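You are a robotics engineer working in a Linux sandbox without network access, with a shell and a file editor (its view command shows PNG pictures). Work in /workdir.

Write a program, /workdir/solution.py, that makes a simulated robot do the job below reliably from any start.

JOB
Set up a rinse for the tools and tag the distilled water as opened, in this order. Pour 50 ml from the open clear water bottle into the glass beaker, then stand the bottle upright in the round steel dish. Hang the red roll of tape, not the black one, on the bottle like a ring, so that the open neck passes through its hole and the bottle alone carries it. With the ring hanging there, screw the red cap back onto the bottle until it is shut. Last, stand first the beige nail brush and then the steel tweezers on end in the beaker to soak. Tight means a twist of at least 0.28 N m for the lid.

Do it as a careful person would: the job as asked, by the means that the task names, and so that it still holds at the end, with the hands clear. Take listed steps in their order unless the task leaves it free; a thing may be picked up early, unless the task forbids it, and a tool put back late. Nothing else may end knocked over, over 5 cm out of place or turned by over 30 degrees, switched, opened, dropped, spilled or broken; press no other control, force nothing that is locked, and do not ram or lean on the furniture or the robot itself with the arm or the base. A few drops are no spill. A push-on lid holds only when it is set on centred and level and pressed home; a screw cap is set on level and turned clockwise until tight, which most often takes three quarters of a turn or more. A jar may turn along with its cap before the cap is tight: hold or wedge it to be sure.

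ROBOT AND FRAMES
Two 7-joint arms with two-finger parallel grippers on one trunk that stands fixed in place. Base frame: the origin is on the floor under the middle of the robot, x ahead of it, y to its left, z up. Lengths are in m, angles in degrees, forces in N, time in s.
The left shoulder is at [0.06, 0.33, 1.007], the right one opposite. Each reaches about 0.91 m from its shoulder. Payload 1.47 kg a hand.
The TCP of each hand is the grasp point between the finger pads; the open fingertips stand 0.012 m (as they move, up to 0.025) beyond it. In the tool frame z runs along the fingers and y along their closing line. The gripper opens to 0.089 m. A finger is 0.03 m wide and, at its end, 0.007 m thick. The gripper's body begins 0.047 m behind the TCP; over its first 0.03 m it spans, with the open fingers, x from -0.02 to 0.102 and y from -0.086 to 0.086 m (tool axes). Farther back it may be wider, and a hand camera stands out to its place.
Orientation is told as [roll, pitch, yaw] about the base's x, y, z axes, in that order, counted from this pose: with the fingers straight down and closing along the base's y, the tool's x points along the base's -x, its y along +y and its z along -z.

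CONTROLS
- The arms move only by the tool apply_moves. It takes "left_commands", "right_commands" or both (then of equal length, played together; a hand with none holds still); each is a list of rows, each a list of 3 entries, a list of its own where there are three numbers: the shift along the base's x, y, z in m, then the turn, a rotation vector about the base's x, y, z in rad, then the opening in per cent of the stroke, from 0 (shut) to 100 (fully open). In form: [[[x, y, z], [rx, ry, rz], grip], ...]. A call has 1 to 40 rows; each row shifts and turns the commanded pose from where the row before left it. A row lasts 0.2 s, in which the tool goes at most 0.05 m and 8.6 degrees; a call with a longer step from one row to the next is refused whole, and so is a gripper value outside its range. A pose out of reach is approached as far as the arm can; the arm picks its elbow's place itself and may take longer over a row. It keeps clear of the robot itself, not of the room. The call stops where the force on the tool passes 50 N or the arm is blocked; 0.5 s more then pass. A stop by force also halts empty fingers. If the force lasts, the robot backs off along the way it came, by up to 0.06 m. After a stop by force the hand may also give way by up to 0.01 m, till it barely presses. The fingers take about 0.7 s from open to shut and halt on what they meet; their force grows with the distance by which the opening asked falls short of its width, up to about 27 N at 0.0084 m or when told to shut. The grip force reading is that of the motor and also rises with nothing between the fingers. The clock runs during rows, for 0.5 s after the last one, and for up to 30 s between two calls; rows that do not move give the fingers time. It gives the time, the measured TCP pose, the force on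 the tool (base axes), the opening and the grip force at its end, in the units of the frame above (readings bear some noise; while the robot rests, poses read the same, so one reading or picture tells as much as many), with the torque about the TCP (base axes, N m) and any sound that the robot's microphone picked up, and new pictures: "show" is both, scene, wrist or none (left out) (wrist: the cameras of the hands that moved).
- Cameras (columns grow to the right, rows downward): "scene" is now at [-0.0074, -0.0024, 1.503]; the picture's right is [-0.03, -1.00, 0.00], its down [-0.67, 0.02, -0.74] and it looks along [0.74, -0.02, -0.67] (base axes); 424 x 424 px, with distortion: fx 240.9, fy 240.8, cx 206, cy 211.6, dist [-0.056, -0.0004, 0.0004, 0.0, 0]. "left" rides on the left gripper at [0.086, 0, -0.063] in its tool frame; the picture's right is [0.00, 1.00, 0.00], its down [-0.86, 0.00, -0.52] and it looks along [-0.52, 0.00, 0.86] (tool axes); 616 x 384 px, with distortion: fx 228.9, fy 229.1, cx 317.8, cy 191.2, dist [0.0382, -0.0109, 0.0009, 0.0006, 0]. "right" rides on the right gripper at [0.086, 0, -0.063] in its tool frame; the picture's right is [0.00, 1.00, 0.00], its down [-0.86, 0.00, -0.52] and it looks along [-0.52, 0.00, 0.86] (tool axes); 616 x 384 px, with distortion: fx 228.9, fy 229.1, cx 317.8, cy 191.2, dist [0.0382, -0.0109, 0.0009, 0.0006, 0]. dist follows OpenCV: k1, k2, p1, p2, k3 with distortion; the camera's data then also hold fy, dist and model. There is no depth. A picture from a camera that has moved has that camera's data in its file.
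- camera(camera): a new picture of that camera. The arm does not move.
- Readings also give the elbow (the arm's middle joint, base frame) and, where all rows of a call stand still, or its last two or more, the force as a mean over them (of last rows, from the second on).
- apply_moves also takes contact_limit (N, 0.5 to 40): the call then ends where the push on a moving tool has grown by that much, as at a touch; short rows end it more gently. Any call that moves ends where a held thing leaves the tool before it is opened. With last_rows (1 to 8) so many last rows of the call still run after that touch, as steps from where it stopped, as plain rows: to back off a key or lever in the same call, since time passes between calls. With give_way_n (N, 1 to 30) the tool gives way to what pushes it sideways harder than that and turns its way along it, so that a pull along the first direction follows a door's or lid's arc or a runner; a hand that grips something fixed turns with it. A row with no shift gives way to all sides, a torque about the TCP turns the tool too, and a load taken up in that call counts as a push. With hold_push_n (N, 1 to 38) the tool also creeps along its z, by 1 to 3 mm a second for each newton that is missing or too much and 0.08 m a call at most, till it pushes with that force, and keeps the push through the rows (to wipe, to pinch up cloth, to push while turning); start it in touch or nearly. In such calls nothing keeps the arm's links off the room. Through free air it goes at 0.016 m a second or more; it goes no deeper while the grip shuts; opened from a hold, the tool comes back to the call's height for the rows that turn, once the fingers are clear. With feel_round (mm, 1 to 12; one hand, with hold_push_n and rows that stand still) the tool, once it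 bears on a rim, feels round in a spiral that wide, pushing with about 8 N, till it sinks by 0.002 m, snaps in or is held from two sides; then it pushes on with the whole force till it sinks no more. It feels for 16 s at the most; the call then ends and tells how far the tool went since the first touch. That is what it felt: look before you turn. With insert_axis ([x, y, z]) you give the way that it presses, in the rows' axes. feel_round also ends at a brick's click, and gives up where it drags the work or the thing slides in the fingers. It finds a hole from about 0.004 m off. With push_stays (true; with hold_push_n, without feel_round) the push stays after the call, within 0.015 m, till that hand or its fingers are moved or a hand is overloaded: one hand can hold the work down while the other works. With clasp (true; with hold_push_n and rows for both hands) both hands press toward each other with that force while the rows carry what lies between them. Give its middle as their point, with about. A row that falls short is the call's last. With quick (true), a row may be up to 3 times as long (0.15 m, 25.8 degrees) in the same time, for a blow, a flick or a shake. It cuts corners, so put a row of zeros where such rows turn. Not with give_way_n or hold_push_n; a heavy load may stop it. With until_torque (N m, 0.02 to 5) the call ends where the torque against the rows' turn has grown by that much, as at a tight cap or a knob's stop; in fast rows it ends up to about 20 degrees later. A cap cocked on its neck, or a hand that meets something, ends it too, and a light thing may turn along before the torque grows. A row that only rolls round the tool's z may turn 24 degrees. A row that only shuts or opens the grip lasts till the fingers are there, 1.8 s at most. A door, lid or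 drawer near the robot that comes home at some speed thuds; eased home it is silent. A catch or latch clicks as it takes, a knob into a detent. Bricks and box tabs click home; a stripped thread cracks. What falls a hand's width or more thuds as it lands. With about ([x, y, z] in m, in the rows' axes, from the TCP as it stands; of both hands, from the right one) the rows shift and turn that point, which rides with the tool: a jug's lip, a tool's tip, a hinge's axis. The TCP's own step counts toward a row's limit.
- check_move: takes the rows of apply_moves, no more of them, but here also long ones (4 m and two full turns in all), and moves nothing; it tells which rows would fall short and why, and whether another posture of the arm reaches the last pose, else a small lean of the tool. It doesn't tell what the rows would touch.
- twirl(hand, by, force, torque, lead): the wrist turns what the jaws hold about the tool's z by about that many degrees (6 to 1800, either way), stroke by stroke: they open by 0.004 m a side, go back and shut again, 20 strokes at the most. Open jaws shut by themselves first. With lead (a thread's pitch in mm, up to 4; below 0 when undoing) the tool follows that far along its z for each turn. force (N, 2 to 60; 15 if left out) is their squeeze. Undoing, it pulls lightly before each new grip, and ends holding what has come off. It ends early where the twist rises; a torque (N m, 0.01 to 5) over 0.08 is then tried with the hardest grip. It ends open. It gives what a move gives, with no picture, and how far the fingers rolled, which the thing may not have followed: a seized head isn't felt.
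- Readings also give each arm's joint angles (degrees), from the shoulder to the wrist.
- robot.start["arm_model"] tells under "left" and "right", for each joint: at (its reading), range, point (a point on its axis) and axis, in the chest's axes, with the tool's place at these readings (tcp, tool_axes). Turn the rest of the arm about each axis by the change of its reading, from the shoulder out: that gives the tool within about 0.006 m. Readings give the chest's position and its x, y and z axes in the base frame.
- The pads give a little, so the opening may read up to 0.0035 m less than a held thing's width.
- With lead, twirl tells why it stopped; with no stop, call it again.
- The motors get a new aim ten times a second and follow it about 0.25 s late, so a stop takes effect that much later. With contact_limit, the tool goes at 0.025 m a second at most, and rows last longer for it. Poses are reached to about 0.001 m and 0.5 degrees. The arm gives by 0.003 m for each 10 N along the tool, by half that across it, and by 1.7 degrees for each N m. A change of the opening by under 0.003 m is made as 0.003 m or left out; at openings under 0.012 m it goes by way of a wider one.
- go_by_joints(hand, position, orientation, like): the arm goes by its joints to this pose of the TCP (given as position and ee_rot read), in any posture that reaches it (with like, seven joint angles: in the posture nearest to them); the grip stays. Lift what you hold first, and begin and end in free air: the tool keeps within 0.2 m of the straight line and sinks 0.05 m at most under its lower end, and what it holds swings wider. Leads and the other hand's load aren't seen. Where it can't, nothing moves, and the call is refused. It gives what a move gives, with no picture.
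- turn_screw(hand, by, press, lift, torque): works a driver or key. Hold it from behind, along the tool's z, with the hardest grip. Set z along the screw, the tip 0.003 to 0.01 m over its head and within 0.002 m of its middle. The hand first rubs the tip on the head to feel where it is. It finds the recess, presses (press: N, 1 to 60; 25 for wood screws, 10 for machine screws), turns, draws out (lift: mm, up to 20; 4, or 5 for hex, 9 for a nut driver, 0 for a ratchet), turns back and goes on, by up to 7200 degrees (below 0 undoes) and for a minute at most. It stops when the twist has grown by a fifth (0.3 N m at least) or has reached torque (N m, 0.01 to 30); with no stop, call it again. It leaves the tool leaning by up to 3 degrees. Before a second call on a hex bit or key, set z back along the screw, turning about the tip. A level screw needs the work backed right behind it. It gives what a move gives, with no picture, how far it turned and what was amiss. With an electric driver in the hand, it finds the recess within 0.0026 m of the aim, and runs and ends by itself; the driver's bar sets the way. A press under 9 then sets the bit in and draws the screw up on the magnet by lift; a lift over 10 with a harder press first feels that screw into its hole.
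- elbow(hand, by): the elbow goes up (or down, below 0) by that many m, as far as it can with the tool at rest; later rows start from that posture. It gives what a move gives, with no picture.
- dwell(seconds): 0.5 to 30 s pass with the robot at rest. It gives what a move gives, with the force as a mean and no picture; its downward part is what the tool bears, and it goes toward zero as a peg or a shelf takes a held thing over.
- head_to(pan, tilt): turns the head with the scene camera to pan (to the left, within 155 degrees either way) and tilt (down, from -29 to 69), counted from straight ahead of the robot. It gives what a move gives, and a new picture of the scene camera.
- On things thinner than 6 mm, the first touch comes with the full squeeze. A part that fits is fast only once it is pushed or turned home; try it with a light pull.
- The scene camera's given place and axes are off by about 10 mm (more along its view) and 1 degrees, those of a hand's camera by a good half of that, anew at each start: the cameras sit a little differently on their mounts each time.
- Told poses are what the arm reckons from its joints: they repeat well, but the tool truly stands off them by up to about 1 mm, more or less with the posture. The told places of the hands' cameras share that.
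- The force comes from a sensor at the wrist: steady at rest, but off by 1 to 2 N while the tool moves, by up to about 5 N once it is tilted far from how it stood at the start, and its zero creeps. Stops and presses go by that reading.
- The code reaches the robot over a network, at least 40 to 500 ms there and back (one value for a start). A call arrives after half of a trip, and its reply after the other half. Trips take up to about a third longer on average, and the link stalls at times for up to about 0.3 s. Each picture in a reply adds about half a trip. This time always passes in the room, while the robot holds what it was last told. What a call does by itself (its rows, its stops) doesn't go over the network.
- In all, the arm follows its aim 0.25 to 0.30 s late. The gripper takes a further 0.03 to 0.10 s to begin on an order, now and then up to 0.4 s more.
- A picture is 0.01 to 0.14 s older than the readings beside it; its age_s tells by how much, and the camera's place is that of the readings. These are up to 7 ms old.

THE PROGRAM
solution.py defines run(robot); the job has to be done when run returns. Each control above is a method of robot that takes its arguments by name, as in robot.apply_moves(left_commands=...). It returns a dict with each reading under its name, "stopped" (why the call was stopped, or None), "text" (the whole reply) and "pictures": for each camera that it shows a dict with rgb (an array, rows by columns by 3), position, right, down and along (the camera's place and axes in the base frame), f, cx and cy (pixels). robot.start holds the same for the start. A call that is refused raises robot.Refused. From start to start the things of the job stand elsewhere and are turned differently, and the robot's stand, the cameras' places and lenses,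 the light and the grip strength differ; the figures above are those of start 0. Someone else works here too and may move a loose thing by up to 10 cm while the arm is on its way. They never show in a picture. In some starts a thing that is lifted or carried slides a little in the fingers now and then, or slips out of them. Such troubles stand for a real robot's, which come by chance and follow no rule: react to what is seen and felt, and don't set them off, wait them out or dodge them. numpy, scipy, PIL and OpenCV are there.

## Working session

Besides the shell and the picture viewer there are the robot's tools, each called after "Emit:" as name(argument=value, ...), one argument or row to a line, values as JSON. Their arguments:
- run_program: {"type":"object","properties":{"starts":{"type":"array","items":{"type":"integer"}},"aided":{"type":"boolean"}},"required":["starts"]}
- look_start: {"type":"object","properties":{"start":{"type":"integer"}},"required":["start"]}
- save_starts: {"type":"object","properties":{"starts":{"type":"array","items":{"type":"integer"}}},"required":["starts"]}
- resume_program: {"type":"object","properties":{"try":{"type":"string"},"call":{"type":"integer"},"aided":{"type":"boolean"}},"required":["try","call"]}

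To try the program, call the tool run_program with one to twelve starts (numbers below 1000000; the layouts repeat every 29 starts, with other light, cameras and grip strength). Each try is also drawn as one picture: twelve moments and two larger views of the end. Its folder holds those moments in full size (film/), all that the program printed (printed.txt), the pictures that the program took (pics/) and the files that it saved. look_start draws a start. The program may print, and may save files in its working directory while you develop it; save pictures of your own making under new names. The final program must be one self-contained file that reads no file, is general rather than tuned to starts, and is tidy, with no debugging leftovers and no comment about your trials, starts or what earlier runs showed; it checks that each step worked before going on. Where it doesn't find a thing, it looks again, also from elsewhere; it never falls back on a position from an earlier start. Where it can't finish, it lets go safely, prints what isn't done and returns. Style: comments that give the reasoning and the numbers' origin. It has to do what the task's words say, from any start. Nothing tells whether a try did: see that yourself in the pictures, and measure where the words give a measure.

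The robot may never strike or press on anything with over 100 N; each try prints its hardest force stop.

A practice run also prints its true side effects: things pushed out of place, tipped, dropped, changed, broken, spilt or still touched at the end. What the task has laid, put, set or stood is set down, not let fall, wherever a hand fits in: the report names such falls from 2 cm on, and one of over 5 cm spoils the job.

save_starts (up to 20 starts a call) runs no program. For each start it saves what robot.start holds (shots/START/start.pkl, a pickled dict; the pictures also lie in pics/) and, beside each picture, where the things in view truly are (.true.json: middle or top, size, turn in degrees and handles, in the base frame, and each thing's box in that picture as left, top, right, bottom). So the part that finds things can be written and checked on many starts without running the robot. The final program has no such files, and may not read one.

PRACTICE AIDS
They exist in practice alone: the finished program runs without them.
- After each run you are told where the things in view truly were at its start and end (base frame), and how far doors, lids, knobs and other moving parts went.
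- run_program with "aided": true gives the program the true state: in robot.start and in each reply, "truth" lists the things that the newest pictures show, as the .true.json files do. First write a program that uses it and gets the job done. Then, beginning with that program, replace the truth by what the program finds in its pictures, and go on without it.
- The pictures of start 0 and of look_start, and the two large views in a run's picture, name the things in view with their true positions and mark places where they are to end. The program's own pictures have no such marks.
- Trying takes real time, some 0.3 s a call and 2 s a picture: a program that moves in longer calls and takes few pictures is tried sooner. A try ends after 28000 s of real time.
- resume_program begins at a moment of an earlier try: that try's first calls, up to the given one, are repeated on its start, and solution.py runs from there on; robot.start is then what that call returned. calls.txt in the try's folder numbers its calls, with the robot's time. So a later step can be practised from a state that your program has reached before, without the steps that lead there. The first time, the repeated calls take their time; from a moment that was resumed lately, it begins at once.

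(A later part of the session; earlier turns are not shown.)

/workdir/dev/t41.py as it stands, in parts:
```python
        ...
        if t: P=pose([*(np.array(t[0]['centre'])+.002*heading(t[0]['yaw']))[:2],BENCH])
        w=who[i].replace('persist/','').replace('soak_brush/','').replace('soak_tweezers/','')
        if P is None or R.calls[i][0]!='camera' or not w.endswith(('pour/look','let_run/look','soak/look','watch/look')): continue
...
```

Emit:
run_program(
  starts=[336,343,345,346,347,348,349,350,351,352,353,354],
)

```text
start 336: the program ran to its end; ended at 401 s after 208 calls; force stops 0; side effects: none; picture: runs/031_start336/film.png
truly, at the start (base frame, m): distilled water bottle middle [0.602, -0.012, 0.871], turned 60.0 degrees; lab beaker middle [0.718, -0.141, 0.797], turned -84.0 degrees; parts dish top [0.665, 0.22, 0.764], turned -90.0 degrees; insulating tape middle [0.531, 0.355, 0.759], turned -24.0 degrees; nail brush middle [0.739, -0.32, 0.767], turned -20.0 degrees; beaker top [0.718, -0.143, 0.754], turned -84.0 degrees; tweezers middle [0.686, -0.435, 0.754], turned -155.0 degrees
truly, at the end (base frame, m): distilled water bottle middle [0.667, 0.223, 0.885], turned 74.0 degrees; lab beaker middle [0.718, -0.141, 0.797], turned -83.0 degrees; parts dish top [0.665, 0.22, 0.764], turned -90.0 degrees; insulating tape middle [0.667, 0.223, 0.975], turned 44.0 degrees; nail brush middle [0.718, -0.134, 0.801], turned -96.0 degrees; beaker top [0.718, -0.143, 0.754], turned -83.0 degrees; tweezers middle [0.708, -0.154, 0.807], turned -22.0 degrees; lid middle [0.667, 0.223, 1.0], turned -173.0 degrees; insulating tape middle [0.625, 0.46, 0.759], turned -90.0 degrees; soldering iron middle [0.823,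 0.422, 0.788], turned -90.0 degrees; steel parts dish middle [0.665, 0.22, 0.771], turned -90.0 degrees; rechargeable battery middle [0.791, -0.484, 0.757], turned -76.0 degrees; rechargeable battery middle [0.798, -0.406, 0.757], turned -81.0 degrees; rechargeable battery middle [0.812, -0.445, 0.757], turned -98.0 degrees; iron stand middle [0.822, 0.417, 0.773], turned -90.0 degrees; rechargeable battery middle [0.806, -0.523, 0.757], turned -101.0 degrees
truly, parts that move: soldering station switch turns from 0 (shut) to 44 (open) degrees: -0 at the start, -0 to -0 on the way, -0 at the end; copy socket jaw slides from 0 (shut) to 5 (open) mm: 0 at the start, 0 to 0 on the way, 0 at the end; tester dial turns from 0 (shut) to 180 (open) degrees: 0 at the start, 0 to 0 on the way, 0 at the end; tester bay spring slides from 0 (shut) to 4 (open) mm: -0 at the start, -0 to -0 on the way, -0 at the end; copy socket lever turns from 0 (shut) to 80 (open) degrees: 0 at the start, 0 to 0 on the way, 0 at the end; write button slides from 0 (shut) to 3 (open) mm: -0 at the start, -0 to -0 on the way, -0 at the end; check button slides from 0 (shut) to 3 (open) mm: -0 at the start, -0 to -0 on the way, -0 at the end; fume fan switch turns from 0 (shut) to 44 (open) degrees: -0 at the start, -0 to -0 on the way, -0 at the end
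poured 49 ml
done

start 343: the program ran to its end; ended at 955 s after 454 calls; force stops 0; side effects: none; picture: runs/031_start343/film.png
truly, at the start (base frame, m): distilled water bottle middle [0.509, 0.018, 0.871], turned -105.0 degrees; lab beaker middle [0.54, -0.131, 0.797], turned -73.0 degrees; parts dish top [0.615, 0.22, 0.764], turned -90.0 degrees; insulating tape middle [0.492, 0.37, 0.759], turned -152.0 degrees; nail brush middle [0.645, -0.194, 0.767], turned -45.0 degrees; tweezers middle [0.627, -0.362, 0.754], turned -20.0 degrees
truly, at the end (base frame, m): distilled water bottle middle [0.617, 0.219, 0.885], turned -106.0 degrees; lab beaker middle [0.54, -0.131, 0.797], turned -73.0 degrees; parts dish top [0.615, 0.22, 0.764], turned -90.0 degrees; insulating tape middle [0.617, 0.219, 0.975], turned -135.0 degrees; nail brush middle [0.542, -0.131, 0.801], turned 83.0 degrees; beaker top [0.541, -0.133, 0.754], turned -73.0 degrees; tweezers middle [0.627, -0.362, 0.754], turned -20.0 degrees; lid middle [0.617, 0.219, 1.0], turned 172.0 degrees; insulating tape middle [0.575, 0.46, 0.759], turned -90.0 degrees; rechargeable battery middle [0.741, -0.484, 0.757], turned -76.0 degrees; rechargeable battery middle [0.748, -0.406, 0.757], turned -81.0 degrees; rechargeable battery middle [0.762, -0.445, 0.757], turned -98.0 degrees; second charger bay spring middle [0.796, -0.356, 0.784], slid to -0.0 (shut 0.0, open 0.004); rechargeable battery middle [0.756, -0.523, 0.757], turned -101.0 degrees; first charger bay spring middle [0.796, -0.314, 0.784], slid to -0.0 (shut 0.0, open 0.004); battery charger middle [0.84, -0.335, 0.769], turned -90.0 degrees
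truly, parts that move: soldering station switch turns from 0 (shut) to 44 (open) degrees: -0 at the start, -0 to -0 on the way, -0 at the end; copy socket lever turns from 0 (shut) to 80 (open) degrees: 0 at the start, 0 to 0 on the way, 0 at the end; copy socket jaw slides from 0 (shut) to 5 (open) mm: 0 at the start, 0 to 0 on the way, 0 at the end; tester dial turns from 0 (shut) to 180 (open) degrees: 0 at the start, 0 to 0 on the way, 0 at the end; second charger bay spring slides from 0 (shut) to 4 (open) mm: -0 at the start, -0 to -0 on the way, -0 at the end; first charger bay spring slides from 0 (shut) to 4 (open) mm: -0 at the start, -0 to -0 on the way, -0 at the end; tester bay spring slides from 0 (shut) to 4 (open) mm: -0 at the start, -0 to -0 on the way, -0 at the end; write button slides from 0 (shut) to 3 (open) mm: -0 at the start, -0 to -0 on the way, -0 at the end
poured 49 ml
stand the nail brush in the beaker: the nail brush slipped out of the fingers
stand the nail brush in the beaker: found no nail brush anywhere
stand the nail brush in the beaker: found no nail brush anywhere
stand the nail brush in the beaker: found no nail brush anywhere
stand the nail brush in the beaker: found no nail brush anywhere
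stand the nail brush in the beaker: found no nail brush anywhere
stand the nail brush in the beaker: found no nail brush anywhere
stand the nail brush in the beaker: found no nail brush anywhere
stand the nail brush in the beaker: found no nail brush anywhere
not done: stand the nail brush in the beaker; stand the tweezers in the beaker

start 345: the program ran to its end; ended at 414 s after 215 calls; force stops 0; side effects: none; picture: runs/031_start345/film.png
truly, at the start (base frame, m): distilled water bottle middle [0.584, -0.106, 0.871], turned 11.0 degrees; lab beaker middle [0.765, -0.353, 0.797], turned -99.0 degrees; parts dish top [0.631, 0.218, 0.764], turned 118.0 degrees; insulating tape middle [0.708, 0.514, 0.759], turned -133.0 degrees; nail brush middle [0.722, -0.485, 0.767], turned 88.0 degrees; beaker top [0.765, -0.355, 0.754], turned -99.0 degrees; tweezers middle [0.598, -0.368, 0.754], turned -56.0 degrees
truly, at the end (base frame, m): distilled water bottle middle [0.637, 0.221, 0.885], turned 26.0 degrees; lab beaker middle [0.765, -0.353, 0.797], turned -98.0 degrees; parts dish top [0.631, 0.218, 0.764], turned 118.0 degrees; insulating tape middle [0.637, 0.221, 0.975], turned -124.0 degrees; nail brush middle [0.772, -0.36, 0.801], turned 134.0 degrees; beaker top [0.765, -0.355, 0.754], turned -98.0 degrees; tweezers middle [0.762, -0.334, 0.81], turned -161.0 degrees; lid middle [0.637, 0.221, 1.0], turned 109.0 degrees; insulating tape middle [0.675, 0.41, 0.759], turned -90.0 degrees; steel parts dish middle [0.631, 0.218, 0.771], turned 118.0 degrees; soldering iron middle [0.873, 0.372, 0.788], turned -90.0 degrees; rechargeable battery middle [0.848, -0.456, 0.757], turned -81.0 degrees
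truly, parts that move: copy socket jaw slides from 0 (shut) to 5 (open) mm: 0 at the start, 0 to 0 on the way, 0 at the end; tester bay spring slides from 0 (shut) to 4 (open) mm: -0 at the start, -0 to -0 on the way, -0 at the end; copy socket lever turns from 0 (shut) to 80 (open) degrees: 0 at the start, 0 to 0 on the way, 0 at the end; tester dial turns from 0 (shut) to 180 (open) degrees: 0 at the start, 0 to 0 on the way, 0 at the end; first charger bay spring slides from 0 (shut) to 4 (open) mm: -0 at the start, -0 to -0 on the way, -0 at the end; second charger bay spring slides from 0 (shut) to 4 (open) mm: -0 at the start, -0 to -0 on the way, -0 at the end; write button slides from 0 (shut) to 3 (open) mm: -0 at the start, -0 to -0 on the way, -0 at the end; check button slides from 0 (shut) to 3 (open) mm: -0 at the start, -0 to -0 on the way, -0 at the end
poured 52 ml
done

start 346: the program ran to its end; ended at 399 s after 215 calls; force stops 0; side effects: none; picture: runs/031_start346/film.png
truly, at the start (base frame, m): distilled water bottle middle [0.669, 0.019, 0.871], turned 92.0 degrees; lab beaker middle [0.72, -0.225, 0.797], turned 153.0 degrees; parts dish top [0.598, 0.319, 0.764], turned -83.0 degrees; insulating tape middle [0.729, 0.458, 0.759], turned 32.0 degrees; nail brush middle [0.586, -0.366, 0.767], turned 97.0 degrees; beaker top [0.718, -0.224, 0.754], turned 153.0 degrees; tweezers middle [0.699, -0.325, 0.754], turned 160.0 degrees
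truly, at the end (base frame, m): distilled water bottle middle [0.601, 0.321, 0.885], turned 115.0 degrees; lab beaker middle [0.72, -0.225, 0.797], turned 153.0 degrees; parts dish top [0.598, 0.319, 0.764], turned -83.0 degrees; insulating tape middle [0.601, 0.321, 0.975], turned 85.0 degrees; nail brush middle [0.724, -0.232, 0.801], turned 121.0 degrees; beaker top [0.718, -0.224, 0.754], turned 153.0 degrees; tweezers middle [0.704, -0.218, 0.808], turned 50.0 degrees; lid middle [0.601, 0.321, 0.999], turned 132.0 degrees; insulating tape middle [0.625, 0.51, 0.759], turned -90.0 degrees; steel parts dish middle [0.598, 0.319, 0.771], turned -83.0 degrees; soldering iron middle [0.823, 0.472, 0.788], turned -90.0 degrees; rechargeable battery middle [0.791, -0.434, 0.757], turned -76.0 degrees; rechargeable battery middle [0.806, -0.473, 0.757], turned -101.0 degrees; rechargeable battery middle [0.798, -0.356, 0.757], turned -81.0 degrees; rechargeable battery middle [0.812, -0.395, 0.757], turned -98.0 degrees; iron stand middle [0.822, 0.467, 0.773], turned -90.0 degrees
truly, parts that move: copy socket lever turns from 0 (shut) to 80 (open) degrees: 0 at the start, 0 to 0 on the way, 0 at the end; tester dial turns from 0 (shut) to 180 (open) degrees: 0 at the start, 0 to 0 on the way, 0 at the end; copy socket jaw slides from 0 (shut) to 5 (open) mm: 0 at the start, 0 to 0 on the way, 0 at the end; write button slides from 0 (shut) to 3 (open) mm: -0 at the start, -0 to -0 on the way, -0 at the end; check button slides from 0 (shut) to 3 (open) mm: -0 at the start, -0 to -0 on the way, -0 at the end; tester bay spring slides from 0 (shut) to 4 (open) mm: -0 at the start, -0 to -0 on the way, -0 at the end; first charger bay spring slides from 0 (shut) to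 4 (open) mm: -0 at the start, -0 to -0 on the way, -0 at the end; fume fan switch turns from 0 (shut) to 44 (open) degrees: -0 at the start, -0 to -0 on the way, -0 at the end
poured 50 ml
done

start 347: the program ran to its end; ended at 500 s after 225 calls; force stops 0; side effects: none; picture: runs/031_start347/film.png
truly, at the start (base frame, m): distilled water bottle middle [0.677, -0.021, 0.871], turned -30.0 degrees; lab beaker middle [0.569, -0.106, 0.797], turned 170.0 degrees; parts dish top [0.665, 0.22, 0.764], turned -90.0 degrees; insulating tape middle [0.626, 0.578, 0.759], turned -90.0 degrees; nail brush middle [0.604, -0.273, 0.767], turned 173.0 degrees; tweezers middle [0.561, -0.431, 0.754], turned -25.0 degrees; lid middle [0.57, 0.12, 0.761], turned -90.0 degrees
truly, at the end (base frame, m): distilled water bottle middle [0.664, 0.22, 0.885], turned -46.0 degrees; lab beaker middle [0.569, -0.106, 0.797], turned 170.0 degrees; parts dish top [0.665, 0.22, 0.764], turned -90.0 degrees; insulating tape middle [0.664, 0.22, 0.975], turned -46.0 degrees; nail brush middle [0.568, -0.101, 0.801], turned 68.0 degrees; beaker top [0.567, -0.106, 0.754], turned 170.0 degrees; tweezers middle [0.563, -0.13, 0.814], turned 80.0 degrees; lid middle [0.664, 0.22, 0.999], turned 153.0 degrees; insulating tape middle [0.625, 0.46, 0.759], turned -90.0 degrees; soldering iron middle [0.823, 0.422, 0.788], turned -90.0 degrees; rechargeable battery middle [0.791, -0.484, 0.757], turned -76.0 degrees; steel parts dish middle [0.665, 0.22, 0.771], turned -90.0 degrees; rechargeable battery middle [0.798, -0.406, 0.757], turned -81.0 degrees; rechargeable battery middle [0.812, -0.445, 0.757], turned -98.0 degrees; rechargeable battery middle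 [0.806, -0.523, 0.757], turned -101.0 degrees; iron stand middle [0.822, 0.417, 0.773], turned -90.0 degrees
truly, parts that move: soldering station switch turns from 0 (shut) to 44 (open) degrees: -0 at the start, -0 to -0 on the way, -0 at the end; copy socket jaw slides from 0 (shut) to 5 (open) mm: 0 at the start, 0 to 0 on the way, 0 at the end; tester dial turns from 0 (shut) to 180 (open) degrees: 0 at the start, 0 to 0 on the way, 0 at the end; tester bay spring slides from 0 (shut) to 4 (open) mm: -0 at the start, -0 to -0 on the way, -0 at the end; check button slides from 0 (shut) to 3 (open) mm: -0 at the start, -0 to -0 on the way, -0 at the end; write button slides from 0 (shut) to 3 (open) mm: -0 at the start, -0 to -0 on the way, -0 at the end; copy socket lever turns from 0 (shut) to 80 (open) degrees: 0 at the start, 0 to 0 on the way, 0 at the end; eraser timer dial turns from 0 (shut) to 270 (open) degrees: 0 at the start, 0 to 0 on the way, 0 at the end
poured 52 ml
done

start 348: the program ran to its end; ended at 438 s after 204 calls; force stops 0; side effects: none; picture: runs/031_start348/film.png
truly, at the start (base frame, m): distilled water bottle middle [0.656, 0.072, 0.871], turned 106.0 degrees; lab beaker middle [0.59, -0.234, 0.797], turned 161.0 degrees; parts dish top [0.665, 0.22, 0.764], turned -90.0 degrees; insulating tape middle [0.529, 0.31, 0.759], turned -80.0 degrees; nail brush middle [0.573, -0.352, 0.767], turned -148.0 degrees; beaker top [0.588, -0.233, 0.754], turned 161.0 degrees; tweezers middle [0.646, -0.481, 0.754], turned 177.0 degrees; lid middle [0.57, 0.12, 0.761], turned -90.0 degrees
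truly, at the end (base frame, m): distilled water bottle middle [0.664, 0.225, 0.885], turned 116.0 degrees; lab beaker middle [0.59, -0.233, 0.797], turned 161.0 degrees; parts dish top [0.665, 0.22, 0.764], turned -90.0 degrees; insulating tape middle [0.663, 0.226, 0.975], turned -31.0 degrees; nail brush middle [0.591, -0.228, 0.801], turned 47.0 degrees; beaker top [0.588, -0.233, 0.754], turned 161.0 degrees; tweezers middle [0.576, -0.255, 0.814], turned 80.0 degrees; lid middle [0.664, 0.225, 1.0], turned 155.0 degrees; insulating tape middle [0.625, 0.46, 0.759], turned -90.0 degrees; soldering iron middle [0.823, 0.422, 0.788], turned -90.0 degrees; steel parts dish middle [0.665, 0.22, 0.771], turned -90.0 degrees; rechargeable battery middle [0.791, -0.484, 0.757], turned -76.0 degrees; rechargeable battery middle [0.798, -0.406, 0.757], turned -81.0 degrees; rechargeable battery middle [0.812, -0.445, 0.757], turned -98.0 degrees; iron stand middle [0.822, 0.417, 0.773], turned -90.0 degrees; rechargeable battery middle [0.806, -0.523, 0.757], turned -101.0 degrees
truly, parts that move: soldering station switch turns from 0 (shut) to 44 (open) degrees: -0 at the start, -0 to -0 on the way, -0 at the end; copy socket jaw slides from 0 (shut) to 5 (open) mm: 0 at the start, 0 to 0 on the way, 0 at the end; tester dial turns from 0 (shut) to 180 (open) degrees: 0 at the start, 0 to 0 on the way, 0 at the end; tester bay spring slides from 0 (shut) to 4 (open) mm: -0 at the start, -0 to -0 on the way, -0 at the end; copy socket lever turns from 0 (shut) to 80 (open) degrees: 0 at the start, 0 to 0 on the way, 0 at the end; eraser timer dial turns from 0 (shut) to 270 (open) degrees: 0 at the start, 0 to 0 on the way, 0 at the end; fume fan switch turns from 0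 (shut) to 44 (open) degrees: -0 at the start, -0 to -0 on the way, -0 at the end; first charger bay spring slides from 0 (shut) to 4 (open) mm: -0 at the start, -0 to -0 on the way, -0 at the end
poured 50 ml
done

start 349: the program ran to its end; ended at 426 s after 243 calls; force stops 0; side effects: none; picture: runs/031_start349/film.png
truly, at the start (base frame, m): distilled water bottle middle [0.538, -0.078, 0.871], turned -71.0 degrees; lab beaker middle [0.544, -0.197, 0.797], turned -173.0 degrees; parts dish top [0.665, 0.22, 0.764], turned -90.0 degrees; insulating tape middle [0.716, 0.356, 0.759], turned 99.0 degrees; nail brush middle [0.57, -0.399, 0.767], turned -165.0 degrees; beaker top [0.542, -0.197, 0.754], turned -173.0 degrees; tweezers middle [0.656, -0.294, 0.754], turned -27.0 degrees; lid middle [0.57, 0.12, 0.761], turned -90.0 degrees
truly, at the end (base frame, m): distilled water bottle middle [0.666, 0.219, 0.885], turned -62.0 degrees; lab beaker middle [0.544, -0.197, 0.797], turned -173.0 degrees; parts dish top [0.665, 0.22, 0.764], turned -90.0 degrees; insulating tape middle [0.666, 0.219, 0.975], turned 88.0 degrees; nail brush middle [0.543, -0.189, 0.801], turned 71.0 degrees; beaker top [0.542, -0.197, 0.754], turned -173.0 degrees; tweezers middle [0.539, -0.222, 0.814], turned 80.0 degrees; lid middle [0.666, 0.219, 1.0], turned -177.0 degrees; insulating tape middle [0.625, 0.46, 0.759], turned -90.0 degrees; soldering iron middle [0.823, 0.422, 0.788], turned -90.0 degrees; rechargeable battery middle [0.791, -0.484, 0.757], turned -76.0 degrees; steel parts dish middle [0.665, 0.22, 0.771], turned -90.0 degrees; rechargeable battery middle [0.798, -0.406, 0.757], turned -81.0 degrees; rechargeable battery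 middle [0.812, -0.445, 0.757], turned -98.0 degrees; rechargeable battery middle [0.806, -0.523, 0.757], turned -101.0 degrees; iron stand middle [0.822, 0.417, 0.773], turned -90.0 degrees
truly, parts that move: soldering station switch turns from 0 (shut) to 44 (open) degrees: -0 at the start, -0 to -0 on the way, -0 at the end; copy socket jaw slides from 0 (shut) to 5 (open) mm: 0 at the start, 0 to 0 on the way, 0 at the end; tester dial turns from 0 (shut) to 180 (open) degrees: 0 at the start, 0 to 0 on the way, 0 at the end; tester bay spring slides from 0 (shut) to 4 (open) mm: -0 at the start, -0 to -0 on the way, -0 at the end; first charger bay spring slides from 0 (shut) to 4 (open) mm: -0 at the start, -0 to -0 on the way, -0 at the end; copy socket lever turns from 0 (shut) to 80 (open) degrees: 0 at the start, 0 to 0 on the way, 0 at the end; fume fan switch turns from 0 (shut) to 44 (open) degrees: -0 at the start, -0 to -0 on the way, -0 at the end; eraser drawer slides from 0 (shut) to 100 (open) mm: 0 at the start, 0 to 0 on the way, 0 at the end
poured 50 ml
done

start 350: the program ran to its end; ended at 368 s after 192 calls; force stops 0; side effects: none; picture: runs/031_start350/film.png
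truly, at the start (base frame, m): distilled water bottle middle [0.648, 0.023, 0.871], turned 77.0 degrees; lab beaker middle [0.64, -0.09, 0.797], turned -81.0 degrees; parts dish top [0.594, 0.232, 0.764], turned 90.0 degrees; insulating tape middle [0.68, 0.439, 0.759], turned 116.0 degrees; nail brush middle [0.525, -0.067, 0.767], turned -10.0 degrees; beaker top [0.64, -0.092, 0.754], turned -81.0 degrees; tweezers middle [0.536, -0.34, 0.754], turned 126.0 degrees; lid middle [0.52, 0.12, 0.761], turned -90.0 degrees
truly, at the end (base frame, m): distilled water bottle middle [0.597, 0.236, 0.885], turned 107.0 degrees; lab beaker middle [0.64, -0.09, 0.797], turned -81.0 degrees; parts dish top [0.594, 0.232, 0.764], turned 90.0 degrees; insulating tape middle [0.597, 0.236, 0.975], turned 137.0 degrees; nail brush middle [0.642, -0.087, 0.801], turned -112.0 degrees; beaker top [0.64, -0.092, 0.754], turned -81.0 degrees; lid middle [0.597, 0.236, 1.0], turned -175.0 degrees; insulating tape middle [0.575, 0.46, 0.759], turned -90.0 degrees; soldering iron middle [0.773, 0.422, 0.788], turned -90.0 degrees; rechargeable battery middle [0.741, -0.484, 0.757], turned -76.0 degrees; rechargeable battery middle [0.748, -0.406, 0.757], turned -81.0 degrees; steel parts dish middle [0.594, 0.232, 0.771], turned 90.0 degrees; rechargeable battery middle [0.762, -0.445, 0.757], turned -98.0 degrees; second charger bay spring middle [0.796, -0.356, 0.784], slid to -0.0 (shut 0.0, open 0.004); iron stand middle [0.772, 0.417, 0.773], turned -90.0 degrees; rechargeable battery middle [0.756, -0.523, 0.757], turned -101.0 degrees
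truly, parts that move: soldering station switch turns from 0 (shut) to 44 (open) degrees: -0 at the start, -0 to -0 on the way, -0 at the end; tester bay spring slides from 0 (shut) to 4 (open) mm: -0 at the start, -0 to -0 on the way, -0 at the end; copy socket jaw slides from 0 (shut) to 5 (open) mm: 0 at the start, 0 to 0 on the way, 0 at the end; tester dial turns from 0 (shut) to 180 (open) degrees: 0 at the start, 0 to 0 on the way, 0 at the end; first charger bay spring slides from 0 (shut) to 4 (open) mm: -0 at the start, -0 to -0 on the way, -0 at the end; check button slides from 0 (shut) to 3 (open) mm: -0 at the start, -0 to -0 on the way, -0 at the end; eraser timer dial turns from 0 (shut) to 270 (open) degrees: 0 at the start, 0 to 0 on the way, 0 at the end; copy socket lever turns from 0 (shut) to 80 (open) degrees: 0 at the start, 0 to 0 on the way, 0 at the end
poured 49 ml
done

start 351: the program ran to its end; ended at 469 s after 289 calls; force stops 0; side effects: none; picture: runs/031_start351/film.png
truly, at the start (base frame, m): distilled water bottle middle [0.567, -0.057, 0.871], turned 170.0 degrees; lab beaker middle [0.731, -0.374, 0.797], turned 38.0 degrees; parts dish top [0.665, 0.17, 0.764], turned -90.0 degrees; insulating tape middle [0.558, 0.295, 0.759], turned -77.0 degrees; nail brush middle [0.688, -0.509, 0.767], turned 111.0 degrees; beaker top [0.732, -0.373, 0.754], turned 38.0 degrees; tweezers middle [0.543, -0.176, 0.754], turned 47.0 degrees
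truly, at the end (base frame, m): distilled water bottle middle [0.667, 0.167, 0.885], turned 166.0 degrees; lab beaker middle [0.731, -0.374, 0.797], turned 38.0 degrees; parts dish top [0.665, 0.17, 0.764], turned -90.0 degrees; insulating tape middle [0.667, 0.167, 0.975], turned -134.0 degrees; nail brush middle [0.737, -0.37, 0.801], turned 39.0 degrees; beaker top [0.732, -0.373, 0.754], turned 38.0 degrees; tweezers middle [0.543, -0.176, 0.754], turned 47.0 degrees; lid middle [0.667, 0.167, 1.0], turned 167.0 degrees; insulating tape middle [0.625, 0.41, 0.759], turned -90.0 degrees; soldering iron middle [0.823, 0.372, 0.788], turned -90.0 degrees; rechargeable battery middle [0.798, -0.456, 0.757], turned -81.0 degrees; rechargeable battery middle [0.791, -0.534, 0.757], turned -76.0 degrees; second charger bay spring middle [0.846, -0.406, 0.784], slid to -0.0 (shut 0.0, open 0.004); rechargeable battery middle [0.812, -0.495, 0.757], turned -98.0 degrees; iron stand middle [0.822, 0.367, 0.773], turned -90.0 degrees; rechargeable battery middle [0.806, -0.573, 0.757], turned -101.0 degrees
truly, parts that move: soldering station switch turns from 0 (shut) to 44 (open) degrees: -0 at the start, -0 to -0 on the way, -0 at the end; copy socket jaw slides from 0 (shut) to 5 (open) mm: 0 at the start, 0 to 0 on the way, 0 at the end; tester bay spring slides from 0 (shut) to 4 (open) mm: -0 at the start, -0 to -0 on the way, -0 at the end; second charger bay spring slides from 0 (shut) to 4 (open) mm: -0 at the start, -0 to -0 on the way, -0 at the end; tester dial turns from 0 (shut) to 180 (open) degrees: 0 at the start, 0 to 0 on the way, 0 at the end; copy socket lever turns from 0 (shut) to 80 (open) degrees: 0 at the start, 0 to 0 on the way, 0 at the end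; contact cleaner bottle trigger turns from 0 (shut) to 20 (open) degrees: -0 at the start, -0 to -0 on the way, -0 at the end; write button slides from 0 (shut) to 3 (open) mm: -0 at the start, -0 to -0 on the way, -0 at the end
poured 50 ml
hang the red tape on the bottle: the red tape had been moved
stand the tweezers in the beaker: lost sight of the tweezers
stand the tweezers in the beaker: lost sight of the tweezers
stand the tweezers in the beaker: lost sight of the tweezers
stand the tweezers in the beaker: lost sight of the tweezers
stand the tweezers in the beaker: lost sight of the tweezers
stand the tweezers in the beaker: lost sight of the tweezers
stand the tweezers in the beaker: lost sight of the tweezers
stand the tweezers in the beaker: lost sight of the tweezers
stand the tweezers in the beaker: lost sight of the tweezers
not done: stand the tweezers in the beaker

start 352: the program ran to its end; ended at 503 s after 286 calls; force stops 0; side effects: none; picture: runs/031_start352/film.png
truly, at the start (base frame, m): distilled water bottle middle [0.565, -0.025, 0.871], turned 39.0 degrees; lab beaker middle [0.638, 0.092, 0.797], turned -173.0 degrees; parts dish top [0.578, 0.284, 0.764], turned 139.0 degrees; insulating tape middle [0.643, 0.546, 0.759], turned -106.0 degrees; nail brush middle [0.589, -0.452, 0.767], turned 150.0 degrees; tweezers middle [0.588, -0.33, 0.754], turned 59.0 degrees
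truly, at the end (base frame, m): distilled water bottle middle [0.578, 0.29, 0.885], turned 65.0 degrees; lab beaker middle [0.635, 0.08, 0.797], turned -175.0 degrees; parts dish top [0.578, 0.284, 0.764], turned 139.0 degrees; insulating tape middle [0.578, 0.29, 0.975], turned -85.0 degrees; nail brush middle [0.634, 0.088, 0.802], turned -99.0 degrees; lid middle [0.578, 0.29, 1.0], turned 169.0 degrees; insulating tape middle [0.575, 0.46, 0.759], turned -90.0 degrees; steel parts dish middle [0.578, 0.284, 0.771], turned 139.0 degrees; soldering iron middle [0.773, 0.422, 0.788], turned -90.0 degrees; rechargeable battery middle [0.741, -0.484, 0.757], turned -76.0 degrees; rechargeable battery middle [0.748, -0.406, 0.757], turned -81.0 degrees; rechargeable battery middle [0.762, -0.445, 0.757], turned -98.0 degrees; iron stand middle [0.772, 0.417, 0.773], turned -90.0 degrees; second charger bay spring middle [0.796, -0.356, 0.784], slid to -0.0 (shut 0.0, open 0.004); rechargeable battery middle [0.756, -0.523, 0.757], turned -101.0 degrees; first charger bay spring middle [0.796, -0.314, 0.784], slid to -0.0 (shut 0.0, open 0.004)
truly, parts that move: soldering station switch turns from 0 (shut) to 44 (open) degrees: -0 at the start, -0 to -0 on the way, -0 at the end; copy socket jaw slides from 0 (shut) to 5 (open) mm: 0 at the start, 0 to 0 on the way, 0 at the end; tester dial turns from 0 (shut) to 180 (open) degrees: 0 at the start, 0 to 0 on the way, 0 at the end; write button slides from 0 (shut) to 3 (open) mm: -0 at the start, -0 to -0 on the way, -0 at the end; first charger bay spring slides from 0 (shut) to 4 (open) mm: -0 at the start, -0 to -0 on the way, -0 at the end; tester bay spring slides from 0 (shut) to 4 (open) mm: -0 at the start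, -0 to -0 on the way, -0 at the end; check button slides from 0 (shut) to 3 (open) mm: -0 at the start, -0 to -0 on the way, -0 at the end; copy socket lever turns from 0 (shut) to 80 (open) degrees: 0 at the start, 0 to 0 on the way, 0 at the end
poured 49 ml
stand the nail brush in the beaker: the nail brush did not come down to the floor of the beaker
stand the nail brush in the beaker: the nail brush did not come down to the floor of the beaker
stand the nail brush in the beaker: the nail brush did not come down to the floor of the beaker
stand the nail brush in the beaker: the nail brush met something on its way down
stand the nail brush in the beaker: the nail brush did not come down to the floor of the beaker
stand the nail brush in the beaker: the nail brush did not come down to the floor of the beaker
stand the nail brush in the beaker: the nail brush slipped out of the fingers
stand the nail brush in the beaker: lost sight of the nail brush
done

start 353: the program ran to its end; ended at 521 s after 276 calls; force stops 0; side effects: none; picture: runs/031_start353/film.png
truly, at the start (base frame, m): distilled water bottle middle [0.594, -0.027, 0.871], turned -105.0 degrees; lab beaker middle [0.607, -0.194, 0.797], turned 9.0 degrees; parts dish top [0.665, 0.17, 0.764], turned -90.0 degrees; insulating tape middle [0.677, 0.324, 0.759], turned -172.0 degrees; nail brush middle [0.714, -0.285, 0.767], turned -81.0 degrees; beaker top [0.609, -0.194, 0.754], turned 9.0 degrees; tweezers middle [0.596, -0.114, 0.754], turned -161.0 degrees
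truly, at the end (base frame, m): distilled water bottle middle [0.667, 0.17, 0.885], turned -92.0 degrees; lab beaker middle [0.607, -0.195, 0.797], turned 9.0 degrees; parts dish top [0.665, 0.17, 0.764], turned -90.0 degrees; insulating tape middle [0.667, 0.17, 0.975], turned 178.0 degrees; nail brush middle [0.61, -0.188, 0.801], turned -84.0 degrees; tweezers middle [0.601, -0.219, 0.814], turned 80.0 degrees; lid middle [0.667, 0.17, 1.0], turned 169.0 degrees; insulating tape middle [0.625, 0.41, 0.759], turned -90.0 degrees; soldering iron middle [0.823, 0.372, 0.788], turned -90.0 degrees; rechargeable battery middle [0.798, -0.456, 0.757], turned -81.0 degrees; rechargeable battery middle [0.791, -0.534, 0.757], turned -76.0 degrees; second charger bay spring middle [0.846, -0.406, 0.784], slid to -0.0 (shut 0.0, open 0.004); rechargeable battery middle [0.812, -0.495, 0.757], turned -98.0 degrees; first charger bay spring middle [0.846, -0.364, 0.784], slid to -0.0 (shut 0.0, open 0.004); iron stand middle [0.822, 0.367, 0.773], turned -90.0 degrees; rechargeable battery middle [0.806, -0.573, 0.757], turned -101.0 degrees
truly, parts that move: soldering station switch turns from 0 (shut) to 44 (open) degrees: -0 at the start, -0 to -0 on the way, -0 at the end; copy socket jaw slides from 0 (shut) to 5 (open) mm: 0 at the start, 0 to 0 on the way, 0 at the end; tester bay spring slides from 0 (shut) to 4 (open) mm: -0 at the start, -0 to -0 on the way, -0 at the end; first charger bay spring slides from 0 (shut) to 4 (open) mm: -0 at the start, -0 to -0 on the way, -0 at the end; second charger bay spring slides from 0 (shut) to 4 (open) mm: -0 at the start, -0 to -0 on the way, -0 at the end; tester dial turns from 0 (shut) to 180 (open) degrees: 0 at the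 start, 0 to 0 on the way, 0 at the end; check button slides from 0 (shut) to 3 (open) mm: -0 at the start, -0 to -0 on the way, -0 at the end; copy socket lever turns from 0 (shut) to 80 (open) degrees: 0 at the start, 0 to 0 on the way, 0 at the end
pour 50 ml into the beaker: the bottle has slid down in the fingers
pour 50 ml into the beaker: the bottle had been moved
poured 49 ml
done

start 354: the program ran to its end; ended at 397 s after 225 calls; force stops 0; side effects: none; picture: runs/031_start354/film.png
truly, at the start (base frame, m): distilled water bottle middle [0.559, -0.009, 0.871], turned 107.0 degrees; lab beaker middle [0.721, -0.216, 0.797], turned 83.0 degrees; parts dish top [0.665, 0.22, 0.764], turned -90.0 degrees; insulating tape middle [0.658, 0.349, 0.759], turned 99.0 degrees; nail brush middle [0.688, -0.467, 0.767], turned 56.0 degrees; beaker top [0.721, -0.214, 0.754], turned 83.0 degrees; tweezers middle [0.608, -0.321, 0.754], turned 74.0 degrees
truly, at the end (base frame, m): distilled water bottle middle [0.664, 0.222, 0.885], turned 105.0 degrees; lab beaker middle [0.721, -0.216, 0.797], turned 84.0 degrees; parts dish top [0.665, 0.22, 0.764], turned -90.0 degrees; insulating tape middle [0.664, 0.222, 0.975], turned -75.0 degrees; nail brush middle [0.724, -0.209, 0.801], turned -129.0 degrees; beaker top [0.721, -0.214, 0.754], turned 84.0 degrees; tweezers middle [0.709, -0.237, 0.814], turned 60.0 degrees; lid middle [0.664, 0.222, 1.0], turned 152.0 degrees; insulating tape middle [0.625, 0.46, 0.759], turned -90.0 degrees; soldering iron middle [0.823, 0.422, 0.788], turned -90.0 degrees; steel parts dish middle [0.665, 0.22, 0.771], turned -90.0 degrees; rechargeable battery middle [0.791, -0.484, 0.757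], turned -76.0 degrees; rechargeable battery middle [0.798, -0.406, 0.757], turned -81.0 degrees; rechargeable battery middle [0.812, -0.445, 0.757], turned -98.0 degrees; rechargeable battery middle [0.806, -0.523, 0.757], turned -101.0 degrees; iron stand middle [0.822, 0.417, 0.773], turned -90.0 degrees
truly, parts that move: soldering station switch turns from 0 (shut) to 44 (open) degrees: -0 at the start, -0 to -0 on the way, -0 at the end; copy socket jaw slides from 0 (shut) to 5 (open) mm: 0 at the start, 0 to 0 on the way, 0 at the end; tester dial turns from 0 (shut) to 180 (open) degrees: 0 at the start, 0 to 0 on the way, 0 at the end; first charger bay spring slides from 0 (shut) to 4 (open) mm: -0 at the start, -0 to -0 on the way, -0 at the end; tester bay spring slides from 0 (shut) to 4 (open) mm: -0 at the start, -0 to -0 on the way, -0 at the end; copy socket lever turns from 0 (shut) to 80 (open) degrees: 0 at the start, 0 to 0 on the way, 0 at the end; write button slides from 0 (shut) to 3 (open) mm: -0 at the start, -0 to -0 on the way, -0 at the end; check button slides from 0 (shut) to 3 (open) mm: -0 at the start, -0 to -0 on the way, -0 at the end
poured 51 ml
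hang the red tape on the bottle: the red tape had been moved
done
```

```bash
cd /workdir; ls runs | tail -15; wc -l src/*; grep -v "fit \|cand\|weight\|can_reach" runs/031_start343/log.txt | sed 's/persist\///; s/ F\[.*//' | cut -c1-130 | tail -90
```

```text
030_start342
030_start343
030_start344
031_start336
031_start343
031_start345
031_start346
031_start347
031_start348
031_start349
031_start350
031_start351
031_start352
031_start353
031_start354
   145 src/a_base.py
   285 src/b_camera.py
   458 src/c_find.py
   354 src/d_arm.py
   637 src/e_hand.py
   550 src/f_job.py
  2429 total
317 644.9 soak_brush/where/park/go/move r (559.4,-440.6,1100.4) x^65.1 w88.9
319 647.1 soak_brush/where/watch/go/move l (588.2,591.1,996.9) x^65.0 w88.9
320 0.0 soak_brush/where/watch/look left
>>> stand the nail brush in the beaker: found no nail brush anywhere
322 656.3 soak_brush/where/park/go/move l (459.4,479.5,1119.8) x^64.9 w88.9
324 659.4 soak_brush/where/watch/go/move r (545.7,-124.4,996.6) x^65.2 w88.9
325 0.0 soak_brush/where/watch/look right
327 666.5 soak_brush/where/watch/go/move r (600.3,-145.8,996.1) x^64.7 w88.9
328 0.0 soak_brush/where/watch/look right
330 675.4 soak_brush/where/park/go/move r (560.2,-440.7,1100.8) x^64.4 w88.9
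332 679.2 soak_brush/where/watch/go/move l (586.5,99.7,995.6) x^65.0 w88.9
333 0.0 soak_brush/where/watch/look left
335 688.1 soak_brush/where/park/go/move l (460.8,480.9,1120.3) x^64.7 w88.9
337 690.3 soak_brush/where/watch/go/move r (587.2,-377.1,996.7) x^65.5 w88.9
338 0.0 soak_brush/where/watch/look right
340 698.9 soak_brush/where/park/go/move r (560.5,-439.3,1098.5) x^65.2 w88.9
342 702.2 soak_brush/where/watch/go/move l (586.3,353.6,996.4) x^65.1 w88.9
343 0.0 soak_brush/where/watch/look left
345 709.8 soak_brush/where/park/go/move l (560.1,438.6,1100.6) x^65.2 w88.9
347 712.6 soak_brush/where/watch/go/move r (584.9,-608.6,995.8) x^65.0 w88.9
348 0.0 soak_brush/where/watch/look right
350 720.5 soak_brush/where/park/go/move r (559.9,-439.8,1100.4) x^65.1 w88.9
352 722.8 soak_brush/where/watch/go/move l (587.3,591.7,996.1) x^64.8 w88.9
353 0.0 soak_brush/where/watch/look left
>>> stand the nail brush in the beaker: found no nail brush anywhere
355 731.1 soak_brush/where/park/go/move l (460.2,479.6,1120.4) x^64.8 w88.9
357 734.1 soak_brush/where/watch/go/move r (544.9,-124.2,996.2) x^64.9 w88.9
358 0.0 soak_brush/where/watch/look right
360 741.1 soak_brush/where/watch/go/move r (600.4,-146.0,995.8) x^64.8 w88.9
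361 0.0 soak_brush/where/watch/look right
363 749.3 soak_brush/where/park/go/move r (560.9,-440.7,1100.7) x^65.2 w88.9
365 753.0 soak_brush/where/watch/go/move l (587.7,99.2,995.9) x^65.0 w88.9
366 0.0 soak_brush/where/watch/look left
368 762.0 soak_brush/where/park/go/move l (459.4,480.0,1120.8) x^65.2 w88.9
370 765.0 soak_brush/where/watch/go/move r (587.6,-377.4,996.7) x^64.7 w88.9
371 0.0 soak_brush/where/watch/look right
373 772.9 soak_brush/where/park/go/move r (559.7,-440.0,1100.4) x^64.8 w88.9
375 776.7 soak_brush/where/watch/go/move l (600.7,360.6,996.0) x^65.1 w88.9
376 0.0 soak_brush/where/watch/look left
378 785.3 soak_brush/where/park/go/move l (560.1,439.8,1100.4) x^64.7 w88.9
380 788.3 soak_brush/where/watch/go/move r (584.1,-608.2,996.3) x^65.1 w88.9
381 0.0 soak_brush/where/watch/look right
383 796.4 soak_brush/where/park/go/move r (560.2,-439.7,1100.4) x^65.0 w88.9
385 798.6 soak_brush/where/watch/go/move l (587.9,591.7,996.1) x^65.2 w88.9
386 0.0 soak_brush/where/watch/look left
>>> stand the nail brush in the beaker: found no nail brush anywhere
388 806.1 soak_brush/where/park/go/move l (559.0,439.9,1100.9) x^65.2 w88.9
390 809.1 soak_brush/where/watch/go/move r (546.9,-124.2,996.3) x^64.8 w88.9
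391 0.0 soak_brush/where/watch/look right
393 816.4 soak_brush/where/watch/go/move r (599.6,-145.5,996.2) x^65.3 w88.9
394 0.0 soak_brush/where/watch/look right
396 824.7 soak_brush/where/park/go/move r (559.9,-440.6,1100.4) x^64.9 w88.9
398 828.5 soak_brush/where/watch/go/move l (600.5,122.1,995.5) x^64.7 w88.9
399 0.0 soak_brush/where/watch/look left
401 837.6 soak_brush/where/park/go/move l (560.1,439.9,1100.7) x^65.0 w88.9
403 839.6 soak_brush/where/watch/go/move r (587.3,-376.9,996.3) x^65.3 w88.9
404 0.0 soak_brush/where/watch/look right
406 847.4 soak_brush/where/park/go/move r (560.9,-439.8,1099.9) x^65.2 w88.9
408 849.8 soak_brush/where/watch/go/move l (600.0,360.5,996.4) x^65.0 w88.9
409 0.0 soak_brush/where/watch/look left
411 857.8 soak_brush/where/park/go/move l (560.2,440.1,1099.8) x^64.7 w88.9
413 860.6 soak_brush/where/watch/go/move r (584.2,-609.3,996.3) x^65.1 w88.9
414 0.0 soak_brush/where/watch/look right
416 868.3 soak_brush/where/park/go/move r (560.3,-439.1,1100.5) x^65.1 w88.9
418 870.5 soak_brush/where/watch/go/move l (587.0,591.2,996.4) x^65.0 w88.9
419 0.0 soak_brush/where/watch/look left
>>> stand the nail brush in the beaker: found no nail brush anywhere
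421 878.7 soak_brush/where/park/go/move l (459.3,479.7,1120.3) x^65.1 w88.9
423 881.7 soak_brush/where/watch/go/move r (545.8,-124.0,996.0) x^65.1 w88.9
424 0.0 soak_brush/where/watch/look right
426 888.7 soak_brush/where/watch/go/move r (600.4,-146.0,996.0) x^65.1 w88.9
427 0.0 soak_brush/where/watch/look right
429 897.2 soak_brush/where/park/go/move r (560.2,-440.9,1100.3) x^64.7 w88.9
431 900.9 soak_brush/where/watch/go/move l (586.7,99.7,996.9) x^65.1 w88.9
432 0.0 soak_brush/where/watch/look left
434 910.3 soak_brush/where/park/go/move l (460.1,480.6,1120.0) x^65.2 w88.9
436 912.5 soak_brush/where/watch/go/move r (586.9,-376.9,996.0) x^65.1 w88.9
437 0.0 soak_brush/where/watch/look right
439 921.0 soak_brush/where/park/go/move r (560.4,-439.5,1099.6) x^65.4 w88.9
441 924.2 soak_brush/where/watch/go/move l (586.6,353.7,995.4) x^65.0 w88.9
442 0.0 soak_brush/where/watch/look left
444 932.2 soak_brush/where/park/go/move l (560.7,439.4,1100.6) x^65.2 w88.9
446 935.2 soak_brush/where/watch/go/move r (584.9,-608.3,995.9) x^64.8 w88.9
447 0.0 soak_brush/where/watch/look right
449 943.2 soak_brush/where/park/go/move r (560.0,-438.9,1100.5) x^64.6 w88.9
451 945.6 soak_brush/where/watch/go/move l (587.4,591.7,996.5) x^64.9 w88.9
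452 0.0 soak_brush/where/watch/look left
>>> stand the nail brush in the beaker: found no nail brush anywhere
454 954.8 clear_hands/park/go/move l (461.1,479.2,1119.7) x^64.8 w88.9
>>> not done: stand the nail brush in the beaker; stand the tweezers in the beaker
```

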